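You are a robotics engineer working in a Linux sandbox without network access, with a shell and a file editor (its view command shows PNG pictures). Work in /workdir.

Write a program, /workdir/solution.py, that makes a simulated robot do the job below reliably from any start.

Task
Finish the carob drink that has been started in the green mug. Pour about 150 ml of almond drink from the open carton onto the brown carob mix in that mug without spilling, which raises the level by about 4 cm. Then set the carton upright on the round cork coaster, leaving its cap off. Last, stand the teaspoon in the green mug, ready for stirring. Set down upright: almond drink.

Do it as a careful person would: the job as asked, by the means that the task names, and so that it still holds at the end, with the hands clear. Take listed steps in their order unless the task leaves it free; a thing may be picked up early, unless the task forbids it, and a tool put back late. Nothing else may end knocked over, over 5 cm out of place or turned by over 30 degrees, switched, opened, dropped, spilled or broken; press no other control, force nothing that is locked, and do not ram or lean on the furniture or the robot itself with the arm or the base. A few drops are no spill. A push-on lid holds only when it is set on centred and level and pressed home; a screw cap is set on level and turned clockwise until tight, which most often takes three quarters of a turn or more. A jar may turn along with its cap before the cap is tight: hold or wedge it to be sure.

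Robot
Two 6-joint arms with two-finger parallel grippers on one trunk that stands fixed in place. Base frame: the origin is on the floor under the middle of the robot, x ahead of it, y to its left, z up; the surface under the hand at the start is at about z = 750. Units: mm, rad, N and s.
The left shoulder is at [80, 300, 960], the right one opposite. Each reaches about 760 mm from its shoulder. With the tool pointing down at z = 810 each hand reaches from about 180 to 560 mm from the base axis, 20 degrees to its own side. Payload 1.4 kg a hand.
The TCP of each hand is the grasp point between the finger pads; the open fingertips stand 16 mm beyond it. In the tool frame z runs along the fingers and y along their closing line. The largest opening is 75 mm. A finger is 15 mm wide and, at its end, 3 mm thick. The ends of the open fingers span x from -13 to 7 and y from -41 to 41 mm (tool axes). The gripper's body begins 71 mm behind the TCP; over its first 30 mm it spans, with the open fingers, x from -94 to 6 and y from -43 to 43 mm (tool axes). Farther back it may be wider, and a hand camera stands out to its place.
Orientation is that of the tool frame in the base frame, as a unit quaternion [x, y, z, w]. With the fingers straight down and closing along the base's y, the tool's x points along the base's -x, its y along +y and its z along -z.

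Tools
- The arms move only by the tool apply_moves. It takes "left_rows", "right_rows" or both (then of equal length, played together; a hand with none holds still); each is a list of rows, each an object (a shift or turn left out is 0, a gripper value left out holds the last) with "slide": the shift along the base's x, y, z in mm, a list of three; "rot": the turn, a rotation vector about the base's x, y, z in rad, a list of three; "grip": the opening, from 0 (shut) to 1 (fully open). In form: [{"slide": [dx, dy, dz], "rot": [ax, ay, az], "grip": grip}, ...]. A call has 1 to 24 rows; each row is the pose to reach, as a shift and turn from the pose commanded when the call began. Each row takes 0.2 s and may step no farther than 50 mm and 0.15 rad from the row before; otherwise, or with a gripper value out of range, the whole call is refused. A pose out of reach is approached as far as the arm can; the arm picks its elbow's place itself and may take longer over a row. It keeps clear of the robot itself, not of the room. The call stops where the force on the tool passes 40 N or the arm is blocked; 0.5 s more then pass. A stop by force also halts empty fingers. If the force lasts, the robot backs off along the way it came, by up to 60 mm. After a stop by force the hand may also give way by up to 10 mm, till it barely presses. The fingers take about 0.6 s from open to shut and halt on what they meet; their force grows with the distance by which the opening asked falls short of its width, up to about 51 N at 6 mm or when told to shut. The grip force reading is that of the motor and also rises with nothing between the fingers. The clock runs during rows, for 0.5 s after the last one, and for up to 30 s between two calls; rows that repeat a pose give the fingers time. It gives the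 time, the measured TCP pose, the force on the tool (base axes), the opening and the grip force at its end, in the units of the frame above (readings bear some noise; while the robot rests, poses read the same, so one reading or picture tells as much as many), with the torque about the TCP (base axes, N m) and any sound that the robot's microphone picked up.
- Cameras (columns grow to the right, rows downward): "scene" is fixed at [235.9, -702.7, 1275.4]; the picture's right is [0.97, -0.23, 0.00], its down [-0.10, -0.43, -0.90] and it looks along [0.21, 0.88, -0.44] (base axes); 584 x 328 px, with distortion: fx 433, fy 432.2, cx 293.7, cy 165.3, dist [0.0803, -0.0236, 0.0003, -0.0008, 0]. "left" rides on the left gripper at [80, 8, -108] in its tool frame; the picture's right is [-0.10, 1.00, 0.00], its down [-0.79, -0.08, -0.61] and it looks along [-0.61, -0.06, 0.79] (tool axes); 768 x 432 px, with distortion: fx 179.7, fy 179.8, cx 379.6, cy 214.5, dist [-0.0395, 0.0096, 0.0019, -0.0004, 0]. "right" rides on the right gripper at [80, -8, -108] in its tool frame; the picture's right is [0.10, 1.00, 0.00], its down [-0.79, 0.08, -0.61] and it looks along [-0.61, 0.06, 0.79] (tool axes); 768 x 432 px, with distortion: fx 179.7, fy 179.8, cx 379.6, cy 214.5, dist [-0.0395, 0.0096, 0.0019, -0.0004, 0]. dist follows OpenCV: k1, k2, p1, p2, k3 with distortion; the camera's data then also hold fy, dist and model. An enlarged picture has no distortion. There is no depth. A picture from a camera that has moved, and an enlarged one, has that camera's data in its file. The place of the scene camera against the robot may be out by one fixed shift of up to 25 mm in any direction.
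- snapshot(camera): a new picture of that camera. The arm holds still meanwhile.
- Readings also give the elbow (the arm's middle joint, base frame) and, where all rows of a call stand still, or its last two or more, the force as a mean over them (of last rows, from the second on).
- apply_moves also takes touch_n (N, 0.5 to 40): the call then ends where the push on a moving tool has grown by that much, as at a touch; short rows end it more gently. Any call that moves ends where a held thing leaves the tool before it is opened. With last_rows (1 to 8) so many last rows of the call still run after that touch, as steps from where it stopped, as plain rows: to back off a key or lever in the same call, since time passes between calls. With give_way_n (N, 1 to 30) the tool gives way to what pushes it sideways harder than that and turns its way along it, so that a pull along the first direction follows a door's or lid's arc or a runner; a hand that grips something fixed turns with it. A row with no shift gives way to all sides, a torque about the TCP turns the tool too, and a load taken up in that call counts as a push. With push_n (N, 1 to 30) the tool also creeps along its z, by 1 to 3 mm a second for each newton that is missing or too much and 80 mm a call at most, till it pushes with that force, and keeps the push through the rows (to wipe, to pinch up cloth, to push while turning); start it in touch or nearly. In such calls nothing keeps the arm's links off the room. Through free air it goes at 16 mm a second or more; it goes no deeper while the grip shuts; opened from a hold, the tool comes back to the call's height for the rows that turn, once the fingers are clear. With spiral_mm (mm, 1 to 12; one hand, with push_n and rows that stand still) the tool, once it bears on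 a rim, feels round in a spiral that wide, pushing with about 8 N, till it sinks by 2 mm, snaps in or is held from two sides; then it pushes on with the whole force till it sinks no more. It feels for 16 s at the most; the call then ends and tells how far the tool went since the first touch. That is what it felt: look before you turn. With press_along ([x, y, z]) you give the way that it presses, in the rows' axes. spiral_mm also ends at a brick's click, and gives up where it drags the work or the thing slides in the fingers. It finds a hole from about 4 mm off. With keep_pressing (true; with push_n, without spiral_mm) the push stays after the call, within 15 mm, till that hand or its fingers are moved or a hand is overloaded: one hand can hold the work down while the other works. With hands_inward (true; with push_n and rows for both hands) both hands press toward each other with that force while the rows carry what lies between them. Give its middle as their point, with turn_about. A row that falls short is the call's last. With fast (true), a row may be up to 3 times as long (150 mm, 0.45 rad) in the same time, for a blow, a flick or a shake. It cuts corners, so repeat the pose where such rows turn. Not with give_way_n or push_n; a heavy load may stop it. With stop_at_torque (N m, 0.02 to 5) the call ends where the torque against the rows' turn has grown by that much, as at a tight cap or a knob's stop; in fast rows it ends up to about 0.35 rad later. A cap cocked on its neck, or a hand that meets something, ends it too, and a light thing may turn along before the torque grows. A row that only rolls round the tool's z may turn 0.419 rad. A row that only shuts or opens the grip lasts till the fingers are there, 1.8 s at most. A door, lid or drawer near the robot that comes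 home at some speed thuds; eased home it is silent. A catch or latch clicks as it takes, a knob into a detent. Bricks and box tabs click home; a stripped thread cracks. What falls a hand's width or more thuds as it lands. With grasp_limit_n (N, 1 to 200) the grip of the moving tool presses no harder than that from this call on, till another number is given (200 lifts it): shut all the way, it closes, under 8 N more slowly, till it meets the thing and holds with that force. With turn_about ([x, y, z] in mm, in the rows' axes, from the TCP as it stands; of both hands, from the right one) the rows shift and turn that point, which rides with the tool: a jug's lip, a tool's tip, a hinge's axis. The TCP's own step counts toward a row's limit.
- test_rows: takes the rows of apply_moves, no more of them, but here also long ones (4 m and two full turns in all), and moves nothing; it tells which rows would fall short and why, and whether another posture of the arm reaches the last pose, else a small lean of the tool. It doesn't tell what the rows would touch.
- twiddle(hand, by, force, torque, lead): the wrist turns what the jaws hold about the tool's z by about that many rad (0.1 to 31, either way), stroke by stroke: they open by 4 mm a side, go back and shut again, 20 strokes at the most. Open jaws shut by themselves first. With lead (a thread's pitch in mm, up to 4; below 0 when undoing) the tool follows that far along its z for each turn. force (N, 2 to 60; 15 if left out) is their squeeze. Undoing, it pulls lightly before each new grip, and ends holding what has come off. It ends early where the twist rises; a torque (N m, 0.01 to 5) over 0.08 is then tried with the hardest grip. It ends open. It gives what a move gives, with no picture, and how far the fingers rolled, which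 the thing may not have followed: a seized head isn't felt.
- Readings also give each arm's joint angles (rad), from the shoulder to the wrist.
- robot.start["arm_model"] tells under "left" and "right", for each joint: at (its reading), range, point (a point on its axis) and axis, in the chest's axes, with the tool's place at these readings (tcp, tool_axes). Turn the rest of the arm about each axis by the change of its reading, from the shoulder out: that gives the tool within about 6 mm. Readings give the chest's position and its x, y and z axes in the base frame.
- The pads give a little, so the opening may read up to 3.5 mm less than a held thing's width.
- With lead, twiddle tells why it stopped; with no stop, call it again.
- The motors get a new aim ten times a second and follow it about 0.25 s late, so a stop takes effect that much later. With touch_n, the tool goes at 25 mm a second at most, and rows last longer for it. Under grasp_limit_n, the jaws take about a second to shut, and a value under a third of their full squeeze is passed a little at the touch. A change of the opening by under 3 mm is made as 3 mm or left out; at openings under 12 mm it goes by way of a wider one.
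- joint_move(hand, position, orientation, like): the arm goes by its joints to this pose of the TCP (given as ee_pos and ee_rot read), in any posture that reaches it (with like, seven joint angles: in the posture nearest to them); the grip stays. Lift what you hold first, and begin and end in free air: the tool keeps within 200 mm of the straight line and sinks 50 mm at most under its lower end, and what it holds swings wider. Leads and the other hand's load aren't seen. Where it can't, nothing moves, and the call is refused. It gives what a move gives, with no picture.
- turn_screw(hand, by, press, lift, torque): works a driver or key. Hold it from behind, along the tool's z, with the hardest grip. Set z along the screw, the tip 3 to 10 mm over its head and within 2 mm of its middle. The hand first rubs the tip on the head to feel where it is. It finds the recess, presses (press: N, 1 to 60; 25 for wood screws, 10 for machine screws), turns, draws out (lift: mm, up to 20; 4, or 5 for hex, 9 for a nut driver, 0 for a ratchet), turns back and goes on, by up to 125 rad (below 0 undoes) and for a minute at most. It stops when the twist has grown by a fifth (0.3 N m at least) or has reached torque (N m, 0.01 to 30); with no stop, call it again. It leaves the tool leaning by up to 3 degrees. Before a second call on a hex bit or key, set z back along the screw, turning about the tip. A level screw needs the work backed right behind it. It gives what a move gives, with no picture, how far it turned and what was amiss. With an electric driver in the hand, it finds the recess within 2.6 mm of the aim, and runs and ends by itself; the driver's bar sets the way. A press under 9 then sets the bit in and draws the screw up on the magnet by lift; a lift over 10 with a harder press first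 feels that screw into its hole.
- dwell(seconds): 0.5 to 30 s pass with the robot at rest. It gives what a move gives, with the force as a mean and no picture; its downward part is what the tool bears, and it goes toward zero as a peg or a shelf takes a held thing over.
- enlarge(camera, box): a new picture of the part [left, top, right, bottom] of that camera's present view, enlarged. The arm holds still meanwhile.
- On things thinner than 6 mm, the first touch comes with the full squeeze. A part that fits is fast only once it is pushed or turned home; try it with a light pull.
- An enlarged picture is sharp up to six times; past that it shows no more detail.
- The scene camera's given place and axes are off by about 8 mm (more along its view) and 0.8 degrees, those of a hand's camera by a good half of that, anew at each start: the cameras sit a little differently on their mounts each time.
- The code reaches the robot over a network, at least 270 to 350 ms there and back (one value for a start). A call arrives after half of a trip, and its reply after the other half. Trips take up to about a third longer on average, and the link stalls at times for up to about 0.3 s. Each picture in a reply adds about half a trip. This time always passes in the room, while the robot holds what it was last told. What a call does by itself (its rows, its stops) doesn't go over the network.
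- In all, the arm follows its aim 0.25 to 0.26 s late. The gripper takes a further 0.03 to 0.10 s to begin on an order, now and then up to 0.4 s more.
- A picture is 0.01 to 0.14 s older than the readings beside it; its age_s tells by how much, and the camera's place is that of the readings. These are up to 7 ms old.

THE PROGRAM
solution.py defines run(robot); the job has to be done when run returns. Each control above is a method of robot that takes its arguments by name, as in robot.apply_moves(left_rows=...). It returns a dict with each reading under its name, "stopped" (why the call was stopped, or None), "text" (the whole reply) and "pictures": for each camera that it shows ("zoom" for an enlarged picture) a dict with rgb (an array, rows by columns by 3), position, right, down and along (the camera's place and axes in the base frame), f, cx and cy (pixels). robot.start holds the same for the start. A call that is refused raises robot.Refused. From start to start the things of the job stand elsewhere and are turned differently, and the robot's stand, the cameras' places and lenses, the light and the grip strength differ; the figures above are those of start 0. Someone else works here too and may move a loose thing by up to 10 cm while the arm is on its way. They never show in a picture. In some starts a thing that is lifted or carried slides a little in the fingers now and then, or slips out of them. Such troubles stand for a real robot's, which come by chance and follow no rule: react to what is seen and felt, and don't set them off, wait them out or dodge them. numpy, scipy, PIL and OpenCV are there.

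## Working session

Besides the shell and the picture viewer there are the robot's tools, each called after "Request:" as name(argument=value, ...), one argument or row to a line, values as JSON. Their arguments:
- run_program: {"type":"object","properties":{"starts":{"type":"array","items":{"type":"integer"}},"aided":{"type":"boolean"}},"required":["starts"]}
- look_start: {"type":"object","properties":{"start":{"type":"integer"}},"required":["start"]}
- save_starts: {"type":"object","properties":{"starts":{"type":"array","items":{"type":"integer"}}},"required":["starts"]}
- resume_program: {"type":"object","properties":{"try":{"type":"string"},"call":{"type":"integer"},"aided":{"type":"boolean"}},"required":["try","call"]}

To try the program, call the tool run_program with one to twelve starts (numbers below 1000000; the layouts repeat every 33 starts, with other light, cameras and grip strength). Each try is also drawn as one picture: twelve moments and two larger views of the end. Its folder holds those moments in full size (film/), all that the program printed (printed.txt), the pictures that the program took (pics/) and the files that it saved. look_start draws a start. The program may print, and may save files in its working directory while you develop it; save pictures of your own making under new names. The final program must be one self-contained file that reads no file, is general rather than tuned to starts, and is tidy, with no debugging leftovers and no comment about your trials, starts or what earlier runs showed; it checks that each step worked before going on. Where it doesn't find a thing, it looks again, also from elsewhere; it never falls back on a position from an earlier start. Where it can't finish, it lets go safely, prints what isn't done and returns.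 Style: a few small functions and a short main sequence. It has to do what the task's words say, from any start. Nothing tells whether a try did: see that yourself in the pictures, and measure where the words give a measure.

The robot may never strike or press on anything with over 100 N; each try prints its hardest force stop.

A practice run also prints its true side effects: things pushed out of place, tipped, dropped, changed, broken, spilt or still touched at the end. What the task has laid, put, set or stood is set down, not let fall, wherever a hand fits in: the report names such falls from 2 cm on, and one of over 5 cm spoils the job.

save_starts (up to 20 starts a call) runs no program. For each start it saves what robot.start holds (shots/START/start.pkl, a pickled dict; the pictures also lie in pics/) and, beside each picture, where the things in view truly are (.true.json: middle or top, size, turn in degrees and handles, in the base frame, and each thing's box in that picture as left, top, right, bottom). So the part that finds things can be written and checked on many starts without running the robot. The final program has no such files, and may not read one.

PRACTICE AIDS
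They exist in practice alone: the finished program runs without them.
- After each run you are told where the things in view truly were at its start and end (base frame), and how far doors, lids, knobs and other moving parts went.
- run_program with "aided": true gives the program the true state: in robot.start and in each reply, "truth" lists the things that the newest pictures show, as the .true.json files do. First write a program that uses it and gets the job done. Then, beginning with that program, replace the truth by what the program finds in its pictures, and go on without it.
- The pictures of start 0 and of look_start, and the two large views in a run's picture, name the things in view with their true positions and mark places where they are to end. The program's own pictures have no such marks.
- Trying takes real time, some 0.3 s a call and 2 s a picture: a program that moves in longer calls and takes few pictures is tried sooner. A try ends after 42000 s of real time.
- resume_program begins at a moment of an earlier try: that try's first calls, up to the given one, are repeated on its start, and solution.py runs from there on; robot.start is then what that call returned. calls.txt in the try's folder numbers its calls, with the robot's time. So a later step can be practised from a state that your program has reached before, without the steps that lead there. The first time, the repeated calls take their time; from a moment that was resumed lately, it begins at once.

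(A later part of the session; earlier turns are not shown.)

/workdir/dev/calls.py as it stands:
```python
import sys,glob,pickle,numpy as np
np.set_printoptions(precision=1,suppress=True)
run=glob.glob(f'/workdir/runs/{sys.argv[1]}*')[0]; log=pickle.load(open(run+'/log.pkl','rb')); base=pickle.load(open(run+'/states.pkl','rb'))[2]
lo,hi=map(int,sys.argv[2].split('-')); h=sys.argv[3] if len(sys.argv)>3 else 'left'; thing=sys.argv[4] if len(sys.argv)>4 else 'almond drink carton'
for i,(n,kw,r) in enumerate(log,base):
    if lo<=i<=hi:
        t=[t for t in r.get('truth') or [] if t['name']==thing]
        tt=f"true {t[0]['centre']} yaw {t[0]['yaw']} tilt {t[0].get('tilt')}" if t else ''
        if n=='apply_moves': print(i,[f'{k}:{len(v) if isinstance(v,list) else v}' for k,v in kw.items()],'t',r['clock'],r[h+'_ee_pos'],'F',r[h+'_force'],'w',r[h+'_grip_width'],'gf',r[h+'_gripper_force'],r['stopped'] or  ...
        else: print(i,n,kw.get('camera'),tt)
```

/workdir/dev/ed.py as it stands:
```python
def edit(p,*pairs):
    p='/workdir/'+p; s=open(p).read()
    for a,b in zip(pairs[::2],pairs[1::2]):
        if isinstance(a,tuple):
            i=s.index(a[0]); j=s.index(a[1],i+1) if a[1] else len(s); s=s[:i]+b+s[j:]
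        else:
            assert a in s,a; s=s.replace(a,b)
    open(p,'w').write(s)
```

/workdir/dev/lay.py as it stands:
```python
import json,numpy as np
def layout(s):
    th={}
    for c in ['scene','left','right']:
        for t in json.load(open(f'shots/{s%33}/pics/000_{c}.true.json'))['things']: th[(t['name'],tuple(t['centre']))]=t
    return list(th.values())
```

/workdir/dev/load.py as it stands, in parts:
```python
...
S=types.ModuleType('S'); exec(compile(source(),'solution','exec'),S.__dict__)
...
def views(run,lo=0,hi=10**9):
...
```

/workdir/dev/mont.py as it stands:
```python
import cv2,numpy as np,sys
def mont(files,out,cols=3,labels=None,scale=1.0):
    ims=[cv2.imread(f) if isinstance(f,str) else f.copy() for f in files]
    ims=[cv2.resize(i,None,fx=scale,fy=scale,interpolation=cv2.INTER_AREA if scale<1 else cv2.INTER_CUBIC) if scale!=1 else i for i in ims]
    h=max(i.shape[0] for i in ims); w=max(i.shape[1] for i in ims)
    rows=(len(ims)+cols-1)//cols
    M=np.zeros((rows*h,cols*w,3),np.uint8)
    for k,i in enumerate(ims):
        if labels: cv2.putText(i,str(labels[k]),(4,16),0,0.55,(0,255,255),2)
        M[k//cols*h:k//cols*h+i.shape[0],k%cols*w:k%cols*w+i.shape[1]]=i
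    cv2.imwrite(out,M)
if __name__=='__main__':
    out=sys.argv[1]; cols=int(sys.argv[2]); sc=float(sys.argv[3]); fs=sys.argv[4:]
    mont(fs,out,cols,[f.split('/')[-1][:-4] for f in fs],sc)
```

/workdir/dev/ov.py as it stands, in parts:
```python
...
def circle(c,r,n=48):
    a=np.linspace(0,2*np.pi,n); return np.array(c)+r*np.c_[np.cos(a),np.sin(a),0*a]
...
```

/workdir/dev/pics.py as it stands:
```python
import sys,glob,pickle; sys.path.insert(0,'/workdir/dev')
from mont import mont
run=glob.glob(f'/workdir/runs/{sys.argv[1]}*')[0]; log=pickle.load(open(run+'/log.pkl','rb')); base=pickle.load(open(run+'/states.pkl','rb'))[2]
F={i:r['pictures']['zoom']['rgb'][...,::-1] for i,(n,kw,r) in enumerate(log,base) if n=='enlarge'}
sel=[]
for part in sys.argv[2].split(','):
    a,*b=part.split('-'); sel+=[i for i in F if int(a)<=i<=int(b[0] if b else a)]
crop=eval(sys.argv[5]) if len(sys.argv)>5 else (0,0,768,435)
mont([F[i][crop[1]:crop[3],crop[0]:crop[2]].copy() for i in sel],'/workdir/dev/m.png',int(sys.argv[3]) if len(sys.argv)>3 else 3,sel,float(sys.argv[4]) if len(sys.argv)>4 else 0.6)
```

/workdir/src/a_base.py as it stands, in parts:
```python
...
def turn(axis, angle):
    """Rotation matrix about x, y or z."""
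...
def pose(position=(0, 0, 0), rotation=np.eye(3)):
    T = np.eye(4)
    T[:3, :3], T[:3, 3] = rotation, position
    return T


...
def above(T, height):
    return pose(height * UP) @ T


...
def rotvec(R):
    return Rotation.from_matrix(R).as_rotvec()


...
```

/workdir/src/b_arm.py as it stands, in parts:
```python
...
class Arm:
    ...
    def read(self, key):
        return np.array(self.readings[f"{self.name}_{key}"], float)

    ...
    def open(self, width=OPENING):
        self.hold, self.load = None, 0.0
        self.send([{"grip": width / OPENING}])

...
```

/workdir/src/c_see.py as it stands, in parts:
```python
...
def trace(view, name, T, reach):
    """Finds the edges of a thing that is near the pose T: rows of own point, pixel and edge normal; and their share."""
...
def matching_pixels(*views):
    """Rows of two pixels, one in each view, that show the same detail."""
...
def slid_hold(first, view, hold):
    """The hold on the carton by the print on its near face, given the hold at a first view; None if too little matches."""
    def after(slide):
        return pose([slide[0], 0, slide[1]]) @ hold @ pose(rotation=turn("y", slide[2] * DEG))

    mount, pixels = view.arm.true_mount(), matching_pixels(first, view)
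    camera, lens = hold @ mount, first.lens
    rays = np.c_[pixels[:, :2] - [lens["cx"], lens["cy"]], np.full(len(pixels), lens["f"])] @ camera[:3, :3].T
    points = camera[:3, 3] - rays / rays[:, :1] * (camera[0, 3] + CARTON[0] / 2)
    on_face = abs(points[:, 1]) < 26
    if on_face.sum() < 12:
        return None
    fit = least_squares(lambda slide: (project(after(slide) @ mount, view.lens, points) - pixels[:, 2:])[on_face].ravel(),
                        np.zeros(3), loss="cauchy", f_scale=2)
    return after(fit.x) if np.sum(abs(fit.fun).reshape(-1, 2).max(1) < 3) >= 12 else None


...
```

View /workdir/dev/m.png

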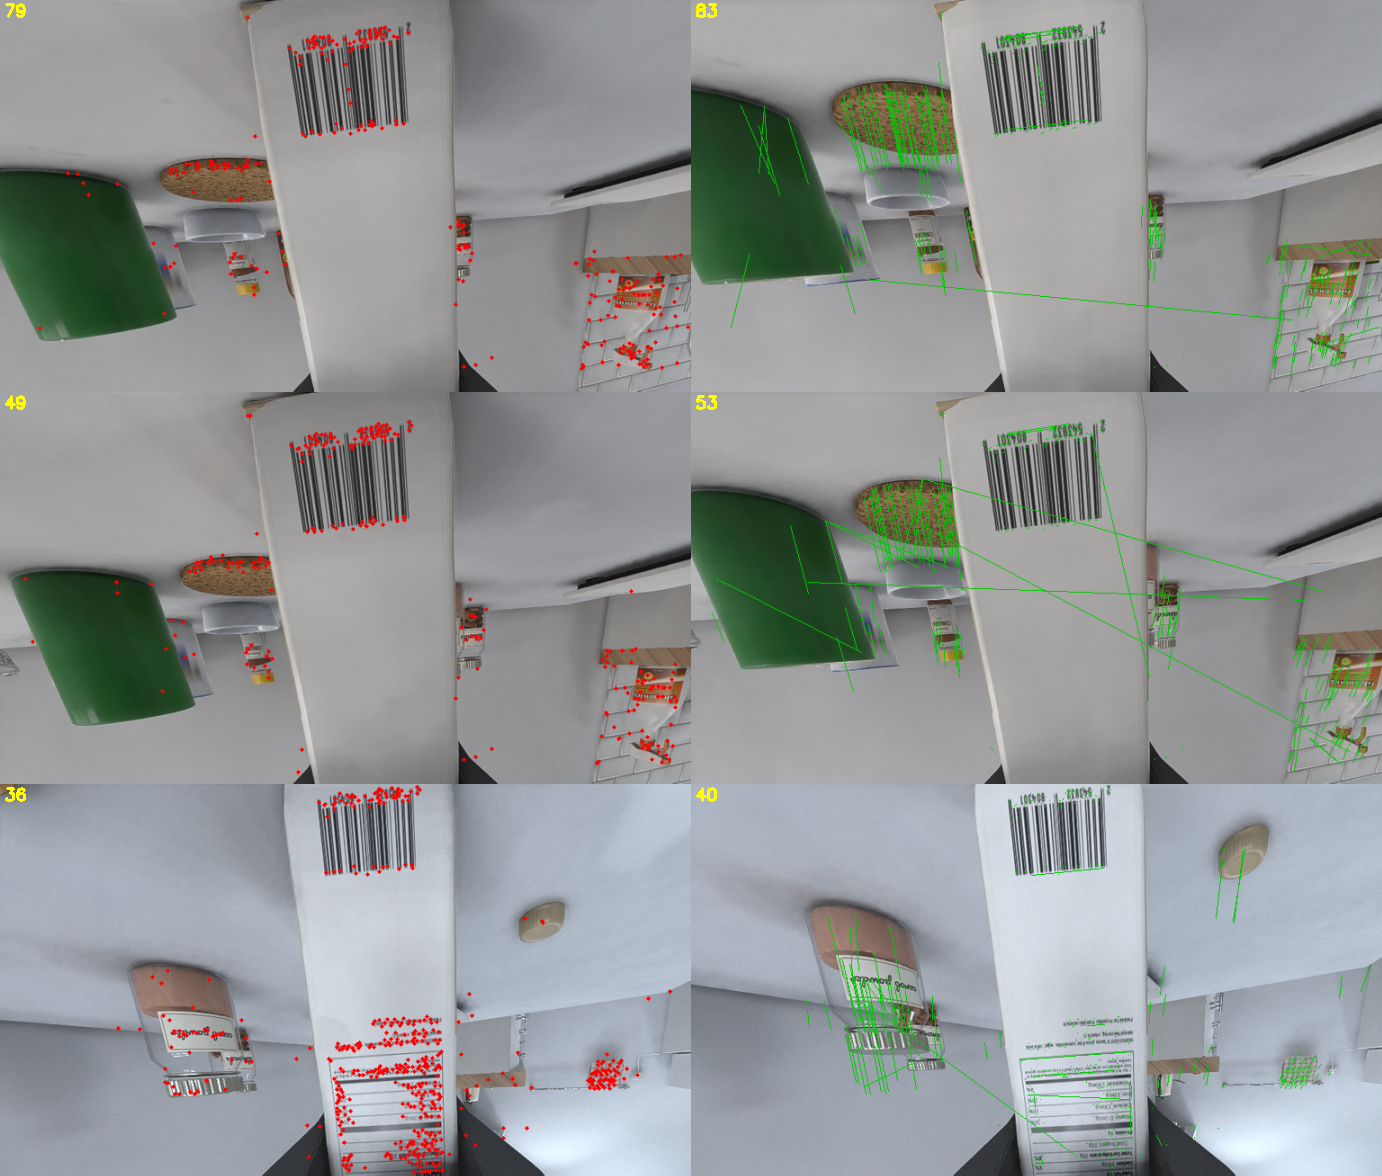

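```bash
cd /workdir; cat > dev/e1.py <<'E'
from ed import edit
edit('src/c_see.py',
'''        return pose([slide[0], 0, slide[1]]) @ hold @ pose(rotation=turn("y", slide[2] * DEG))''',
'''        return above(hold, slide[0]) @ pose(rotation=turn("y", slide[1] * DEG))''',
'''                        np.zeros(3), loss="cauchy", f_scale=2)''','''                        np.zeros(2), loss="cauchy", f_scale=2)''')
E
cd dev; python3 e1.py; cd ..; cat > dev/t.py <<'E'
import sys,cv2,time; sys.path.insert(0,'/workdir/dev')
from load import *
import re
np.set_printoptions(precision=1,suppress=True,linewidth=200)
for run in sorted(glob.glob('runs/016_*')):
    run=run[5:]; tr=open(f'runs/{run}/trace.txt').read()
    V,P=views(run); o=[]
    for c,what in re.findall(r'\[(\d+)\] (grasp_carton True|matching_pixels)',tr):
        c=int(c)
        if what[0]=='g': first=V[c]; hold=P[c].arms['left'].hold; o.append('|'); continue
        h=S.slid_hold(first,V[c],hold)
        o.append(f'{c}:None' if h is None else f'{c}:{(h-hold)[2,3]:.1f}/{np.degrees(S.rotvec(hold[:3,:3].T@h[:3,:3]))[1]:.1f}')
    print(run,*o)
E
python3 dev/t.py
```

```text
016_start11 | | 58:-0.0/-0.0 61:0.0/-0.1 64:-0.0/0.0 92:0.1/-0.0 95:0.1/-0.0 98:0.1/-0.0 126:0.2/0.0 128:7.3/-0.7
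016_start46 | 40:0.0/-0.1 44:0.0/-0.2 47:0.3/-0.2 73:0.3/-0.1 76:0.3/-0.1 79:0.3/-0.2 113:0.3/-0.2 115:0.3/-0.1
016_start50 | 40:-0.1/-0.2 | 67:-0.0/-0.2 70:-0.1/-0.3 73:-0.2/-0.7
016_start53 | 40:-0.0/-0.1 43:0.0/-0.1 46:-0.2/-0.4 80:-0.3/-0.5 82:-0.2/-0.4
016_start57 | | 53:0.5/1.0 56:0.5/0.8 | 83:1.0/1.7 | 106:0.2/0.3 109:0.3/0.3 112:0.3/0.4 142:0.3/0.5 | 172:0.7/1.0 177:None 181:None 185:None
016_start59 | | 53:-0.0/-0.0 56:-0.0/-0.0 59:-0.0/-0.1 89:0.0/-0.0 92:0.0/-0.0 95:0.0/-0.0 123:0.0/0.1 125:4.0/-0.1
016_start62 | | 228:-0.0/-0.3 231:0.0/-0.2 234:-0.0/-0.4 258:0.0/-0.7 261:-0.0/-0.7 264:0.0/-0.8 290:0.2/-0.6 292:0.2/-0.5
016_start67 | 40:-0.2/-0.5 44:None | | 88:1.5/3.4 91:1.4/3.4 94:None
```

```bash
cd /workdir; python3 dev/calls.py 016_start67 36-46 | cut -c1-200;  python3 dev/calls.py 016_start67 84-96 | cut -c1-200; python3 dev/pics.py 016_start67 "36,40,44,84,88,94" 3 0.6
```

```text
36 enlarge left true [458.0, 281.0, 852.0] yaw 74.0 tilt 0
37 ['left_rows:5'] t 78.0 [449.5, 259.0, 883.0] F [4.2, -4.2, -10.8] w 58.5 gf 20.6  true [458.0, 281.0, 859.0] yaw 74.0 tilt 0
38 ['left_rows:2'] t 79.2 [449.4, 257.9, 908.7] F [6.1, -5.2, -9.5] w 58.5 gf 20.0  true [459.0, 281.0, 885.0] yaw 74.0 tilt 0
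39 ['right_rows:12'] t 82.7 [449.5, 257.8, 908.8] F [2.6, -1.8, -9.8] w 58.5 gf 20.8  true [459.0, 281.0, 885.0] yaw 74.0 tilt 0
40 enlarge left true [459.0, 281.0, 885.0] yaw 74.0 tilt 0
41 enlarge right true [459.0, 281.0, 886.0] yaw 74.0 tilt 0
42 ['left_rows:24'] t 89.6 [497.0, 148.7, 936.7] F [-8.3, 1.3, -8.8] w 58.5 gf 19.9  true [513.0, 144.0, 899.0] yaw -30.0 tilt 2
43 ['left_rows:2'] t 90.9 [503.0, 139.8, 936.7] F [-7.7, 0.3, -9.3] w 58.5 gf 20.2  true [518.0, 133.0, 900.0] yaw -39.0 tilt 3
44 enlarge left true [517.0, 133.0, 900.0] yaw -39.0 tilt 3
45 ['left_rows:6'] t 93.7 [515.8, 135.9, 890.9] F [-5.3, 0.8, -5.1] w 58.5 gf 20.8  true [529.0, 132.0, 855.0] yaw -39.0 tilt 6
46 ['left_rows:7'] t 96.0 [520.5, 133.0, 886.7] F [-1.4, 0.8, 5.3] w 58.5 gf 20.5  true [535.0, 129.0, 854.0] yaw -40.0 tilt 5
84 enlarge left true [522.0, 142.0, 851.0] yaw -40.0 tilt 0
85 ['left_rows:5'] t 158.2 [510.8, 144.9, 892.5] F [-0.8, -0.7, -13.8] w 58.5 gf 20.8  true [520.0, 142.0, 857.0] yaw -40.0 tilt 1
86 ['left_rows:2'] t 159.4 [512.9, 145.3, 922.5] F [-1.1, 0.0, -12.9] w 58.5 gf 20.6  true [523.0, 143.0, 887.0] yaw -40.0 tilt 1
87 ['right_rows:12'] t 163.0 [513.1, 145.2, 922.8] F [0.2, -1.2, -10.4] w 58.5 gf 20.5  true [523.0, 143.0, 887.0] yaw -40.0 tilt 1
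88 enlarge left true [523.0, 143.0, 887.0] yaw -40.0 tilt 1
89 enlarge right true [523.0, 143.0, 887.0] yaw -40.0 tilt 1
90 ['left_rows:2'] t 165.6 [498.3, 145.1, 915.2] F [0.9, 0.4, -12.1] w 58.5 gf 20.7  true [505.0, 147.0, 879.0] yaw -38.0 tilt 7
91 enlarge left true [505.0, 147.0, 879.0] yaw -38.0 tilt 7
92 enlarge right true [505.0, 147.0, 879.0] yaw -38.0 tilt 7
93 ['left_rows:17'] t 172.2 [451.9, 63.5, 937.8] F [-2.8, 4.7, -9.5] w 60.3 gf 20.5  true [488.0, 97.0, 872.0] yaw -38.0 tilt 41
94 enlarge left true [488.0, 97.0, 872.0] yaw -38.0 tilt 41
```

View /workdir/dev/m.png

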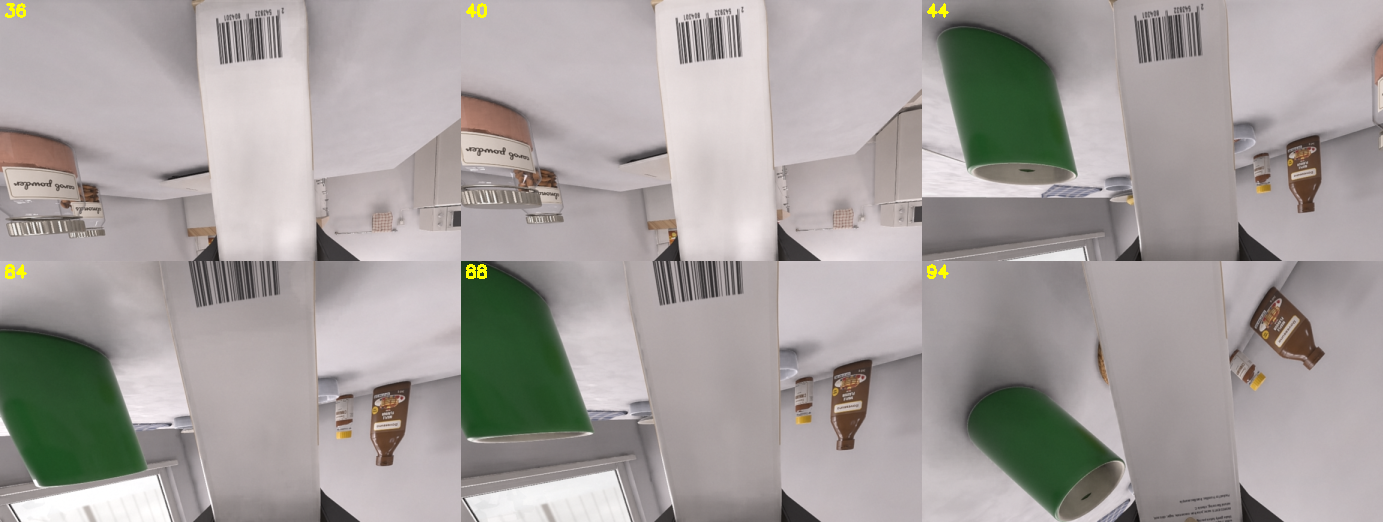

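```bash
cd /workdir; cat > dev/t.py <<'E'
import sys,cv2,time; sys.path.insert(0,'/workdir/dev')
from load import *
from mont import mont
ims=[];names=[]
V,P=views('016_start67',35,90)
for a,b in ((36,44),(84,88)):
    va,vb=V[a],V[b]
    px=S.matching_pixels(va,vb)
    A,B=(cv2.resize(v.lens['rgb'][:140,290:510,::-1],None,fx=3,fy=3,interpolation=cv2.INTER_CUBIC) for v in (va,vb))
    for p in (px-[290,0,290,0])*3: cv2.circle(A,(int(p[0]),int(p[1])),3,(0,0,255),-1); cv2.line(B,(int(p[0]),int(p[1])),(int(p[2]),int(p[3])),(0,200,0),1); cv2.circle(B,(int(p[2]),int(p[3])),2,(0,0,255),-1)
    ims+=[A,B]; names+=[a,b]; print(va.lens['f'],va.lens['cx'],va.lens['cy'],vb.lens['f'],vb.lens['cx'],vb.lens['cy'],va.lens['rgb'].shape,P[a].kw,P[b].kw)
print(V[36].arm.mount, views('016_start57',49,49)[0][49].arm.mount)
mont(ims,'/workdir/dev/m.png',2,names,1)
E
python3 dev/t.py
```

```text
321.5 450.5 412.3 321.5 450.5 412.3 (435, 768, 3) {'camera': 'left', 'box': [138, 0, 549, 222]} {'camera': 'left', 'box': [138, 0, 549, 222]}
321.5 450.5 412.3 321.5 450.5 412.3 (435, 768, 3) {'camera': 'left', 'box': [138, 0, 549, 222]} {'camera': 'left', 'box': [138, 0, 549, 222]}
[[-9.64784730e-02 -7.86899317e-01 -6.09492714e-01  8.09187733e+01]
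 [ 9.95333214e-01 -7.74576486e-02 -5.75509059e-02  7.14061337e+00]
 [-1.92310390e-03 -6.12200765e-01  7.90700022e-01 -1.07237791e+02]
 [ 0.00000000e+00  0.00000000e+00  0.00000000e+00  1.00000000e+00]] [[-9.84106927e-02 -7.87862452e-01 -6.07937573e-01  7.93518147e+01]
 [ 9.95145886e-01 -7.79385108e-02 -6.00853958e-02  8.52655892e+00]
 [-4.27218150e-05 -6.10899620e-01  7.91708060e-01 -1.07791546e+02]
 [ 0.00000000e+00  0.00000000e+00  0.00000000e+00  1.00000000e+00]]
```

View /workdir/dev/m.png

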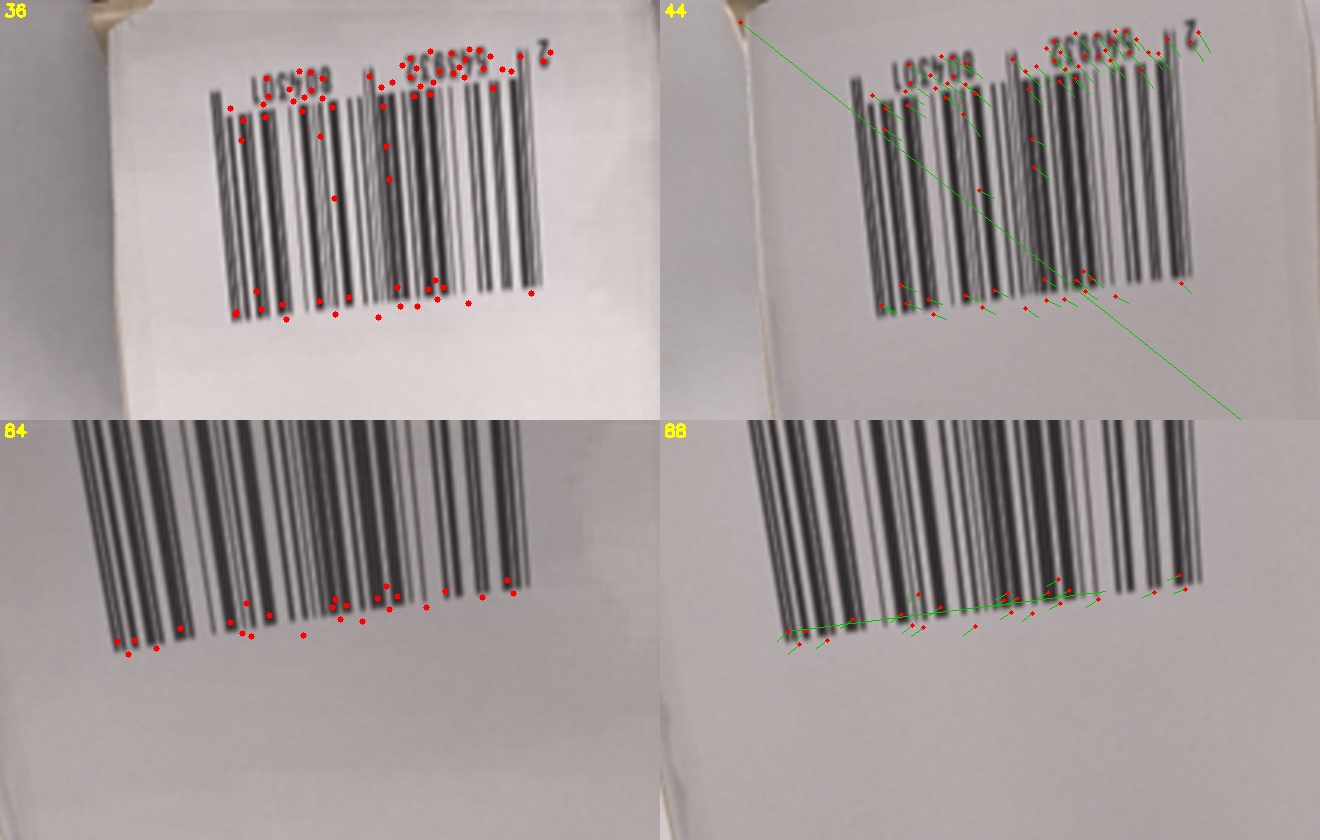

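```bash
cd /workdir; ls; wc -l src/*.py; cat src/a_base.py src/b_arm.py
```

```text
__pycache__
dev
pics
runs
shots
solution.py
src
start0
  193 src/a_base.py
  167 src/b_arm.py
  353 src/c_see.py
  226 src/d_plan.py
  398 src/e_steps.py
   55 src/f_main.py
 1392 total
"""Pours almond drink into the green mug, sets the carton on the coaster and stands the teaspoon in the mug.

Poses are 4x4 matrices in the base frame, lengths are in mm and angles in rad.
"""
import itertools
import time

import cv2
import numpy as np
from scipy.ndimage import map_coordinates
from scipy.optimize import least_squares
from scipy.spatial.transform import Rotation

DEG = np.pi / 180
UP = np.array([0.0, 0.0, 1.0])

# Sizes of the things
TABLE = 750.0
MUG_TOP, MUG_OUTER, MUG_INNER = TABLE + 95, 39.0, 34.5
COASTER_TOP, COASTER_RADIUS = TABLE + 6, 50.0
CARTON = np.array([90.0, 61.0, 191.0])
SPOUT_TOP, SPOUT_RADIUS = 203.0, 11.0
CARTON_MIDDLE = np.array([0.0, 0.0, 80.0])
CARTON_BALLS = np.array([[x, 0, z, 42.0] for x in (-18, 18) for z in (25, 72, 120, 168)])
HEAVIEST = 10.5  # N, a full carton
SPOON_TIP = np.array([70.0, 0.0, 12.0])

# The job
RISE = 40.0  # of the level in the mug
SHORTFALL = 5.0  # of the level that is not worth topping up
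AFTERFLOW = 0.5  # s that the stream runs on after the order to tip back
CARTON_SQUEEZE = 24  # N
CARRY_HEIGHT = 35.0
POUR_PITCHES = np.array([18, 22, 26, 30]) * DEG
POUR_SIDE = 72 * DEG  # the carton tips this far to the right of where the fingers point
DRY_TILT, LAST_TILT = 46 * DEG, 97 * DEG

# The arms
SIDE = {"left": 1, "right": -1}
UPPER_ARM, FOREARM, ELBOW_OFFSET, WRIST_LINK = 264.0, 252.2, 0.2402, 74.0
WRIST_TO_TCP = np.array([44.0, 0.0, 166.3])
JOINT_MIN = np.array([-2.5, -1.536, 0.035, -1.536, -1.536, -2.059])
JOINT_MAX = np.array([2.5, 2.059, 3.054, 1.536, 1.536, 2.059])
SOFTNESS = 1e-3 / np.array([80, 90, 65, 11, 10, 10])  # rad for each N mm
FRICTION = np.array([0, 0.36, 0.36, 0.16, 0.16, 0.16])  # share of a load that a joint's friction bears or adds
FINGERTIPS = np.array([[7.0, -39.5, 16.0], [7.0, 39.5, 16.0]])
OPENING = 75.0
# Balls (x, y, z, radius) in the tool frame that cover wrist, camera and gripper; the last four are the fingers
HAND_BALLS = np.array([[-44, 0, -135, 35], [-44, 0, -100, 38], [30, 0, -108, 15], [55, 4, -108, 12], [80, 8, -108, 20]]
                      + [[x, y, z, r] for x, z, r in ((-72, -68, 28), (-44, -62, 28), (-14, -62, 28), (-20, -25, 20),
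                                                      (-3, 5, 12)) for y in (-36, 36)], float)
# Spread of what the readings leave out: joint offsets, shift of the arm, shift and turn of the camera on its mount
ERROR_SPREAD = np.r_[np.array([0.9, 0.9, 0.9, 3, 3, 3]) * DEG, [2.5] * 3, [3.0, 3.0, 5.0], [0.35 * DEG] * 3]
# Postures high above the table: out of the way, and looking at the work area with the wrist turned various ways
PARKED = {"left": [0.4, -0.08, 1.18, 1.4, 0, 0], "right": [-0.2, -0.08, 1.18, 1.4, 0, 0]}
LOOKOUTS = {"left": [[-0.15, -0.08, 1.18, 1.4, -0.2, 0.3], [0.7, -0.1, 0.95, 1.4, 1.1, -1.4],
                     [-0.28, -0.3, 1.3, 1.1, 0.24, -1.5], [-0.6, -0.19, 1.15, 1.3, -0.82, 0.96]],
            "right": [[0.41, 0.06, 1.07, 1.4, -0.2, 0.3], [0.93, -0.08, 0.95, 1.35, 0.76, -0.83],
                      [0.47, -0.15, 1.0, 1.3, -0.27, 1.6], [0.0, 0.1, 0.95, 1.2, -0.85, 1.5]]}


class Trouble(Exception):
    """A step cannot be finished."""


# ---------------------------------------------------------------- geometry

def turn(axis, angle):
    """Rotation matrix about x, y or z."""
    i = "xyz".index(axis)
    j, k = (i + 1) % 3, (i + 2) % 3
    R = np.eye(3)
    R[j, j] = R[k, k] = np.cos(angle)
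    R[k, j] = np.sin(angle)
    R[j, k] = -R[k, j]
    return R


def pose(position=(0, 0, 0), rotation=np.eye(3)):
    T = np.eye(4)
    T[:3, :3], T[:3, 3] = rotation, position
    return T


def place(T, points):
    """Points given in the frame T, in the frame that T is given in."""
    return np.asarray(points, float) @ T[:3, :3].T + T[:3, 3]


def standing(x, y, yaw=0.0, z=TABLE):
    return pose([x, y, z], turn("z", yaw))


def spot_of(T):
    return np.r_[T[:2, 3], np.arctan2(T[1, 0], T[0, 0])]


def above(T, height):
    return pose(height * UP) @ T


def pointing(heading, pitch, roll=0.0):
    """Tool orientation with the fingers along a heading and pitched down; at roll 0 the camera is underneath."""
    return turn("z", heading) @ turn("y", np.pi / 2 + pitch) @ turn("z", roll)


def rotvec(R):
    return Rotation.from_matrix(R).as_rotvec()


def matrix(vector):
    return Rotation.from_rotvec(vector).as_matrix()


def unit(vectors):
    return vectors / np.linalg.norm(vectors, axis=-1, keepdims=True)


def ring(angles):
    return np.stack([np.cos(angles), np.sin(angles), np.zeros_like(angles)], axis=-1)


def lattice(*axes):
    return np.array(list(itertools.product(*axes)), float)


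def around(spot, reach, top=TABLE):
    """The corners of a box on the table round a spot."""
    return lattice(spot[0] + np.array([-reach, reach]), spot[1] + np.array([-reach, reach]), [TABLE, top])


def bearing(start, end):
    return np.arctan2(end[1] - start[1], end[0] - start[0])


def apart(a, b):
    return np.hypot(a[0] - b[0], a[1] - b[1])


def wrap(angle, period=2 * np.pi):
    return (angle + period / 2) % period - period / 2


def between(A, B, step=40.0, angle=0.12):
    """Poses on the straight way from A to B, without A."""
    shift, spin = B[:3, 3] - A[:3, 3], rotvec(B[:3, :3] @ A[:3, :3].T)
    n = int(max(np.linalg.norm(shift) / step, np.linalg.norm(spin) / angle)) + 1
    return [pose(A[:3, 3] + shift * i / n, matrix(spin * i / n) @ A[:3, :3]) for i in range(1, n + 1)]


def chain(side, q):
    """Shoulder, elbow and the two wrist points at the joint angles q, and the TCP's pose."""
    yaw = turn("z", q[0])
    wrist = yaw @ turn("y", q[1] + q[2] + q[3])
    links = [[60, 300 * side, 960] + 20 * yaw[:, 0], UPPER_ARM * yaw @ turn("y", q[1])[:, 2],
             FOREARM * yaw @ turn("y", q[1] + q[2] - ELBOW_OFFSET)[:, 2], WRIST_LINK * wrist[:, 2]]
    points, R = np.cumsum(links, axis=0), wrist @ turn("x", q[4]) @ turn("z", q[5])
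    return points, pose(points[3] + R @ WRIST_TO_TCP, R)


def forward(side, q):
    return chain(side, q)[1]


def body(side, q):
    """Balls (x, y, z, radius) that cover the arm and its hand."""
    points, T = chain(side, q)
    links = np.vstack([np.linspace(A, B, 6) for A, B in zip(points, points[1:])])
    return np.vstack([np.c_[links, np.full(len(links), 45.0)], np.c_[place(T, HAND_BALLS[:, :3]), HAND_BALLS[:, 3]]])


def gap(balls, others):
    """The least distance between two sets of balls."""
    return (np.linalg.norm(balls[:, None, :3] - others[:, :3], axis=2) - balls[:, 3:] - others[:, 3]).min()


def inverse(side, T):
    """Joint angles for a TCP pose, or None if it is too far away."""
    x, y, z = T[:3, 3] - T[:3, :3] @ WRIST_TO_TCP - [60, 300 * side, 960]
    yaw = np.arctan2(y, x)
    M = turn("z", -yaw) @ T[:3, :3]
    pitch = np.arctan2(M[0, 2], M[2, 2]) % (2 * np.pi)
    out, up = np.hypot(x, y) - 20 - WRIST_LINK * np.sin(pitch), z - WRIST_LINK * np.cos(pitch)
    cosine = (out ** 2 + up ** 2 - UPPER_ARM ** 2 - FOREARM ** 2) / (2 * UPPER_ARM * FOREARM)
    if abs(cosine) > 1:
        return None
    bend = np.arccos(cosine)
    shoulder = np.arctan2(out, up) - np.arctan2(FOREARM * np.sin(bend), UPPER_ARM + FOREARM * cosine)
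    elbow = bend + ELBOW_OFFSET
    swing, roll = -np.arcsin(np.clip(M[1, 2], -1, 1)), np.arctan2(M[1, 0], M[1, 1])
    return np.array([yaw, shoulder, elbow, pitch - shoulder - elbow, swing, roll])


# ---------------------------------------------------------------- arms

class Arm:
    """One arm with its camera. It takes and gives true poses: the readings corrected by the errors in `error`."""

    def __init__(self, robot, name):
        self.robot, self.name, self.side = robot, name, SIDE[name]
        self.shoulder = np.array([60.0, 300.0 * self.side])
        self.readings = dict(robot.start)
        self.error = np.zeros(len(ERROR_SPREAD))
        self.home = self.joints()
        self.lens = robot.start["pictures"][name]
        self.mount = np.linalg.inv(self.read_pose()) @ picture_pose(self.lens)
        self.white = self.tips = None
        self.hold = None  # the TCP's pose in the frame of the thing that it holds
        self.taken_at, self.held_width = None, 0.0
        self.load, self.load_point = 0.0, np.zeros(3)

    def read(self, key):
        return np.array(self.readings[f"{self.name}_{key}"], float)

    def read_pose(self):
        return pose(self.read("ee_pos"), Rotation.from_quat(self.read("ee_rot")).as_matrix())

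    def joints(self):
        j, mirror = self.read("joint angles"), -self.side
        return np.array([mirror * j[0], j[1], j[3], j[4], mirror * (j[5] - np.pi / 2), mirror * j[6]])

    def shift(self, error):
        """Shift of the whole arm; the joint offsets are taken to leave the TCP in place at the home posture."""
        return error[6:9] + forward(self.side, self.home)[:3, 3] - forward(self.side, self.home + error[:6])[:3, 3]

    def pose(self, q=None, error=None):
        error = self.error if error is None else error
        return pose(self.shift(error)) @ forward(self.side, (self.joints() if q is None else q) + error[:6])

    def held_pose(self):
        return self.pose() @ np.linalg.inv(self.hold)

    def true_mount(self, error=None):
        error = self.error if error is None else error
        return self.mount @ pose(error[9:12], matrix(error[12:15]))

    def body(self, q=None):
        q = self.joints() if q is None else q
        return body(self.side, q + self.error[:6]) + np.r_[self.shift(self.error), 0]

    def bulk(self, q=None):
        """Balls that cover the arm together with the carton, if it holds that."""
        if self.hold is None or self.name != "left":
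            return self.body(q)
        carton = place(self.pose(q) @ np.linalg.inv(self.hold), CARTON_BALLS[:, :3])
        return np.vstack([self.body(q), np.c_[carton, CARTON_BALLS[:, 3]]])

    def solve(self, T):
        """The joint readings at which the tool truly is at T, or None."""
        q = inverse(self.side, pose(-self.shift(self.error)) @ T)
        return None if q is None else q - self.error[:6]

    def margin(self, T, load=0.0):
        """How far the joints stay from their limits at T under a load; below zero where T is out of reach."""
        q = self.solve(T)
        if q is None:
            return -1.0
        both = np.array([q, self.aim(q, load)])
        return min((both - JOINT_MIN).min(), (JOINT_MAX - both).min(), both[:, 2].min() - ELBOW_OFFSET - 0.15)

    def levers(self, q):
        """How fast each joint raises the load."""
        heights = [place(forward(self.side, q + nudge), self.load_point)[2] for nudge in np.eye(7, 6) * 1e-4]
        return (np.array(heights[:6]) - heights[6]) / 1e-4

    def aim(self, q, load, motion=0.0):
        """The posture to ask for so that the soft joints hold q under a load (N), or lift the load to it by a motion."""
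        if not load:
            return q
        levers = self.levers(q)
        lifting = np.clip(motion * np.sign(levers) / 0.002, 0, 1)
        return q + load * SOFTNESS * levers * (1 + FRICTION * (2 * lifting - 1))

    def send(self, rows, **options):
        reply = self.robot.apply_moves(**{f"{self.name}_rows": rows}, **options)
        self.readings.update(reply)
        stopped = reply["stopped"] or ""
        if "now the measured one" in stopped:
            self.load = 0.0
        if self.hold is not None and ("left the tool" in stopped or self.read("grip_width") < self.held_width / 2):
            self.hold, self.load = None, 0.0
            raise Trouble(f"the {self.name} hand lost what it held")
        if stopped:
            raise Trouble(f"the {self.name} arm was stopped: {stopped}")

    def play(self, postures, load=None):
        """Runs through joint postures, a row for each, going over to a new load.

        Under a load each call ends by easing off onto the joints' friction, which keeps the tool nearest to its command.
        """
        way = [self.joints(), *postures]
        loads = np.linspace(self.load, self.load if load is None else load, len(way))
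        for first in range(0, len(postures), 18):
            last = min(first + 18, len(postures))
            aims = [self.aim(way[i], loads[i], (way[i] - way[i - 1]) * (i > first)) for i in range(first, last + 1)]
            aims = [forward(self.side, q) for q in aims + [self.aim(way[last], loads[last])] * bool(loads[last])]
            self.load = loads[last]
            try:
                self.send([{"slide": (T - aims[0])[:3, 3].tolist(), "rot": rotvec(T[:3, :3] @ aims[0][:3, :3].T).tolist()}
                           for A, B in zip(aims, aims[1:]) for T in between(A, B, 49, 0.148)])
            except Trouble:
                self.weigh(way[last], loads[last])
                raise
        self.weigh(way[-1], loads[-1])

    def weigh(self, q, expected):
        """Corrects an expected load by how far the arm has come to rest below the posture q."""
        if expected and self.hold is not None:
            levers = self.levers(q)
            extra = levers @ (q - self.joints()) / (levers @ (self.aim(q, 1.0) - q))
            self.load = np.clip(self.load + extra, 0.1, 1.3 * HEAVIEST)

    def move(self, *path, step=35.0, angle=0.11, load=None):
        """Moves in straight lines through the poses of a path."""
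        path = (self.pose(),) + path
        postures = [self.solve(T) for A, B in zip(path, path[1:]) for T in between(A, B, step, angle)]
        if any(q is None for q in postures):
            raise Trouble(f"a pose is out of the {self.name} arm's reach")
        self.play(postures, load)

    def swing(self, *route):
        """Moves by the joints through the postures of a route."""
        postures = [self.joints()]
        for q in route:
            poses = [forward(self.side, p) for p in np.linspace(postures[-1], q, 21)]
            rows = max(len(between(A, B, 2.0, 0.006)) for A, B in zip(poses, poses[1:]))
            postures += list(np.linspace(postures[-1], q, rows + 1)[1:])
        self.play(postures[1:])

    def open(self, width=OPENING):
        self.hold, self.load = None, 0.0
        self.send([{"grip": width / OPENING}])

    def shut(self, frame, narrowest, widest, squeeze=200):
        """Shuts the fingers on a thing that rests at frame; tells by their opening whether they hold it."""
        self.send([{"grip": 0.0}], grasp_limit_n=squeeze)
        self.held_width = float(self.read("grip_width"))
        if not narrowest < self.held_width < widest:
            return False
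        found = np.linalg.inv(frame) @ self.pose()
        self.taken_at, self.hold = frame, square(found)
        return True

    def look(self, points=None, box=None):
        """An enlarged picture of the part of the camera's view that holds these points."""
        size = np.array(self.lens["rgb"].shape[1::-1])
        if box is None:
            pixels = project(self.pose() @ self.true_mount(), self.lens, points)
            low, high = np.clip(pixels.min(0) - 10, 0, size - 40), np.clip(pixels.max(0) + 10, 40, size)
            box = [*low, *high]
        reply = self.robot.enlarge(camera=self.name, box=[int(edge) for edge in box])
        return View(self, reply["pictures"]["zoom"], box)


def square(hold):
    """A hold as the fingers leave it once shut: the thing's y axis lies along their closing line, through the TCP."""
    closing = hold[:3, 1] * np.sign(hold[1, 1])
    return pose(hold[:3, 3] * [1, 0, 1], matrix(np.cross(closing, [0, 1, 0])) @ hold[:3, :3])
```

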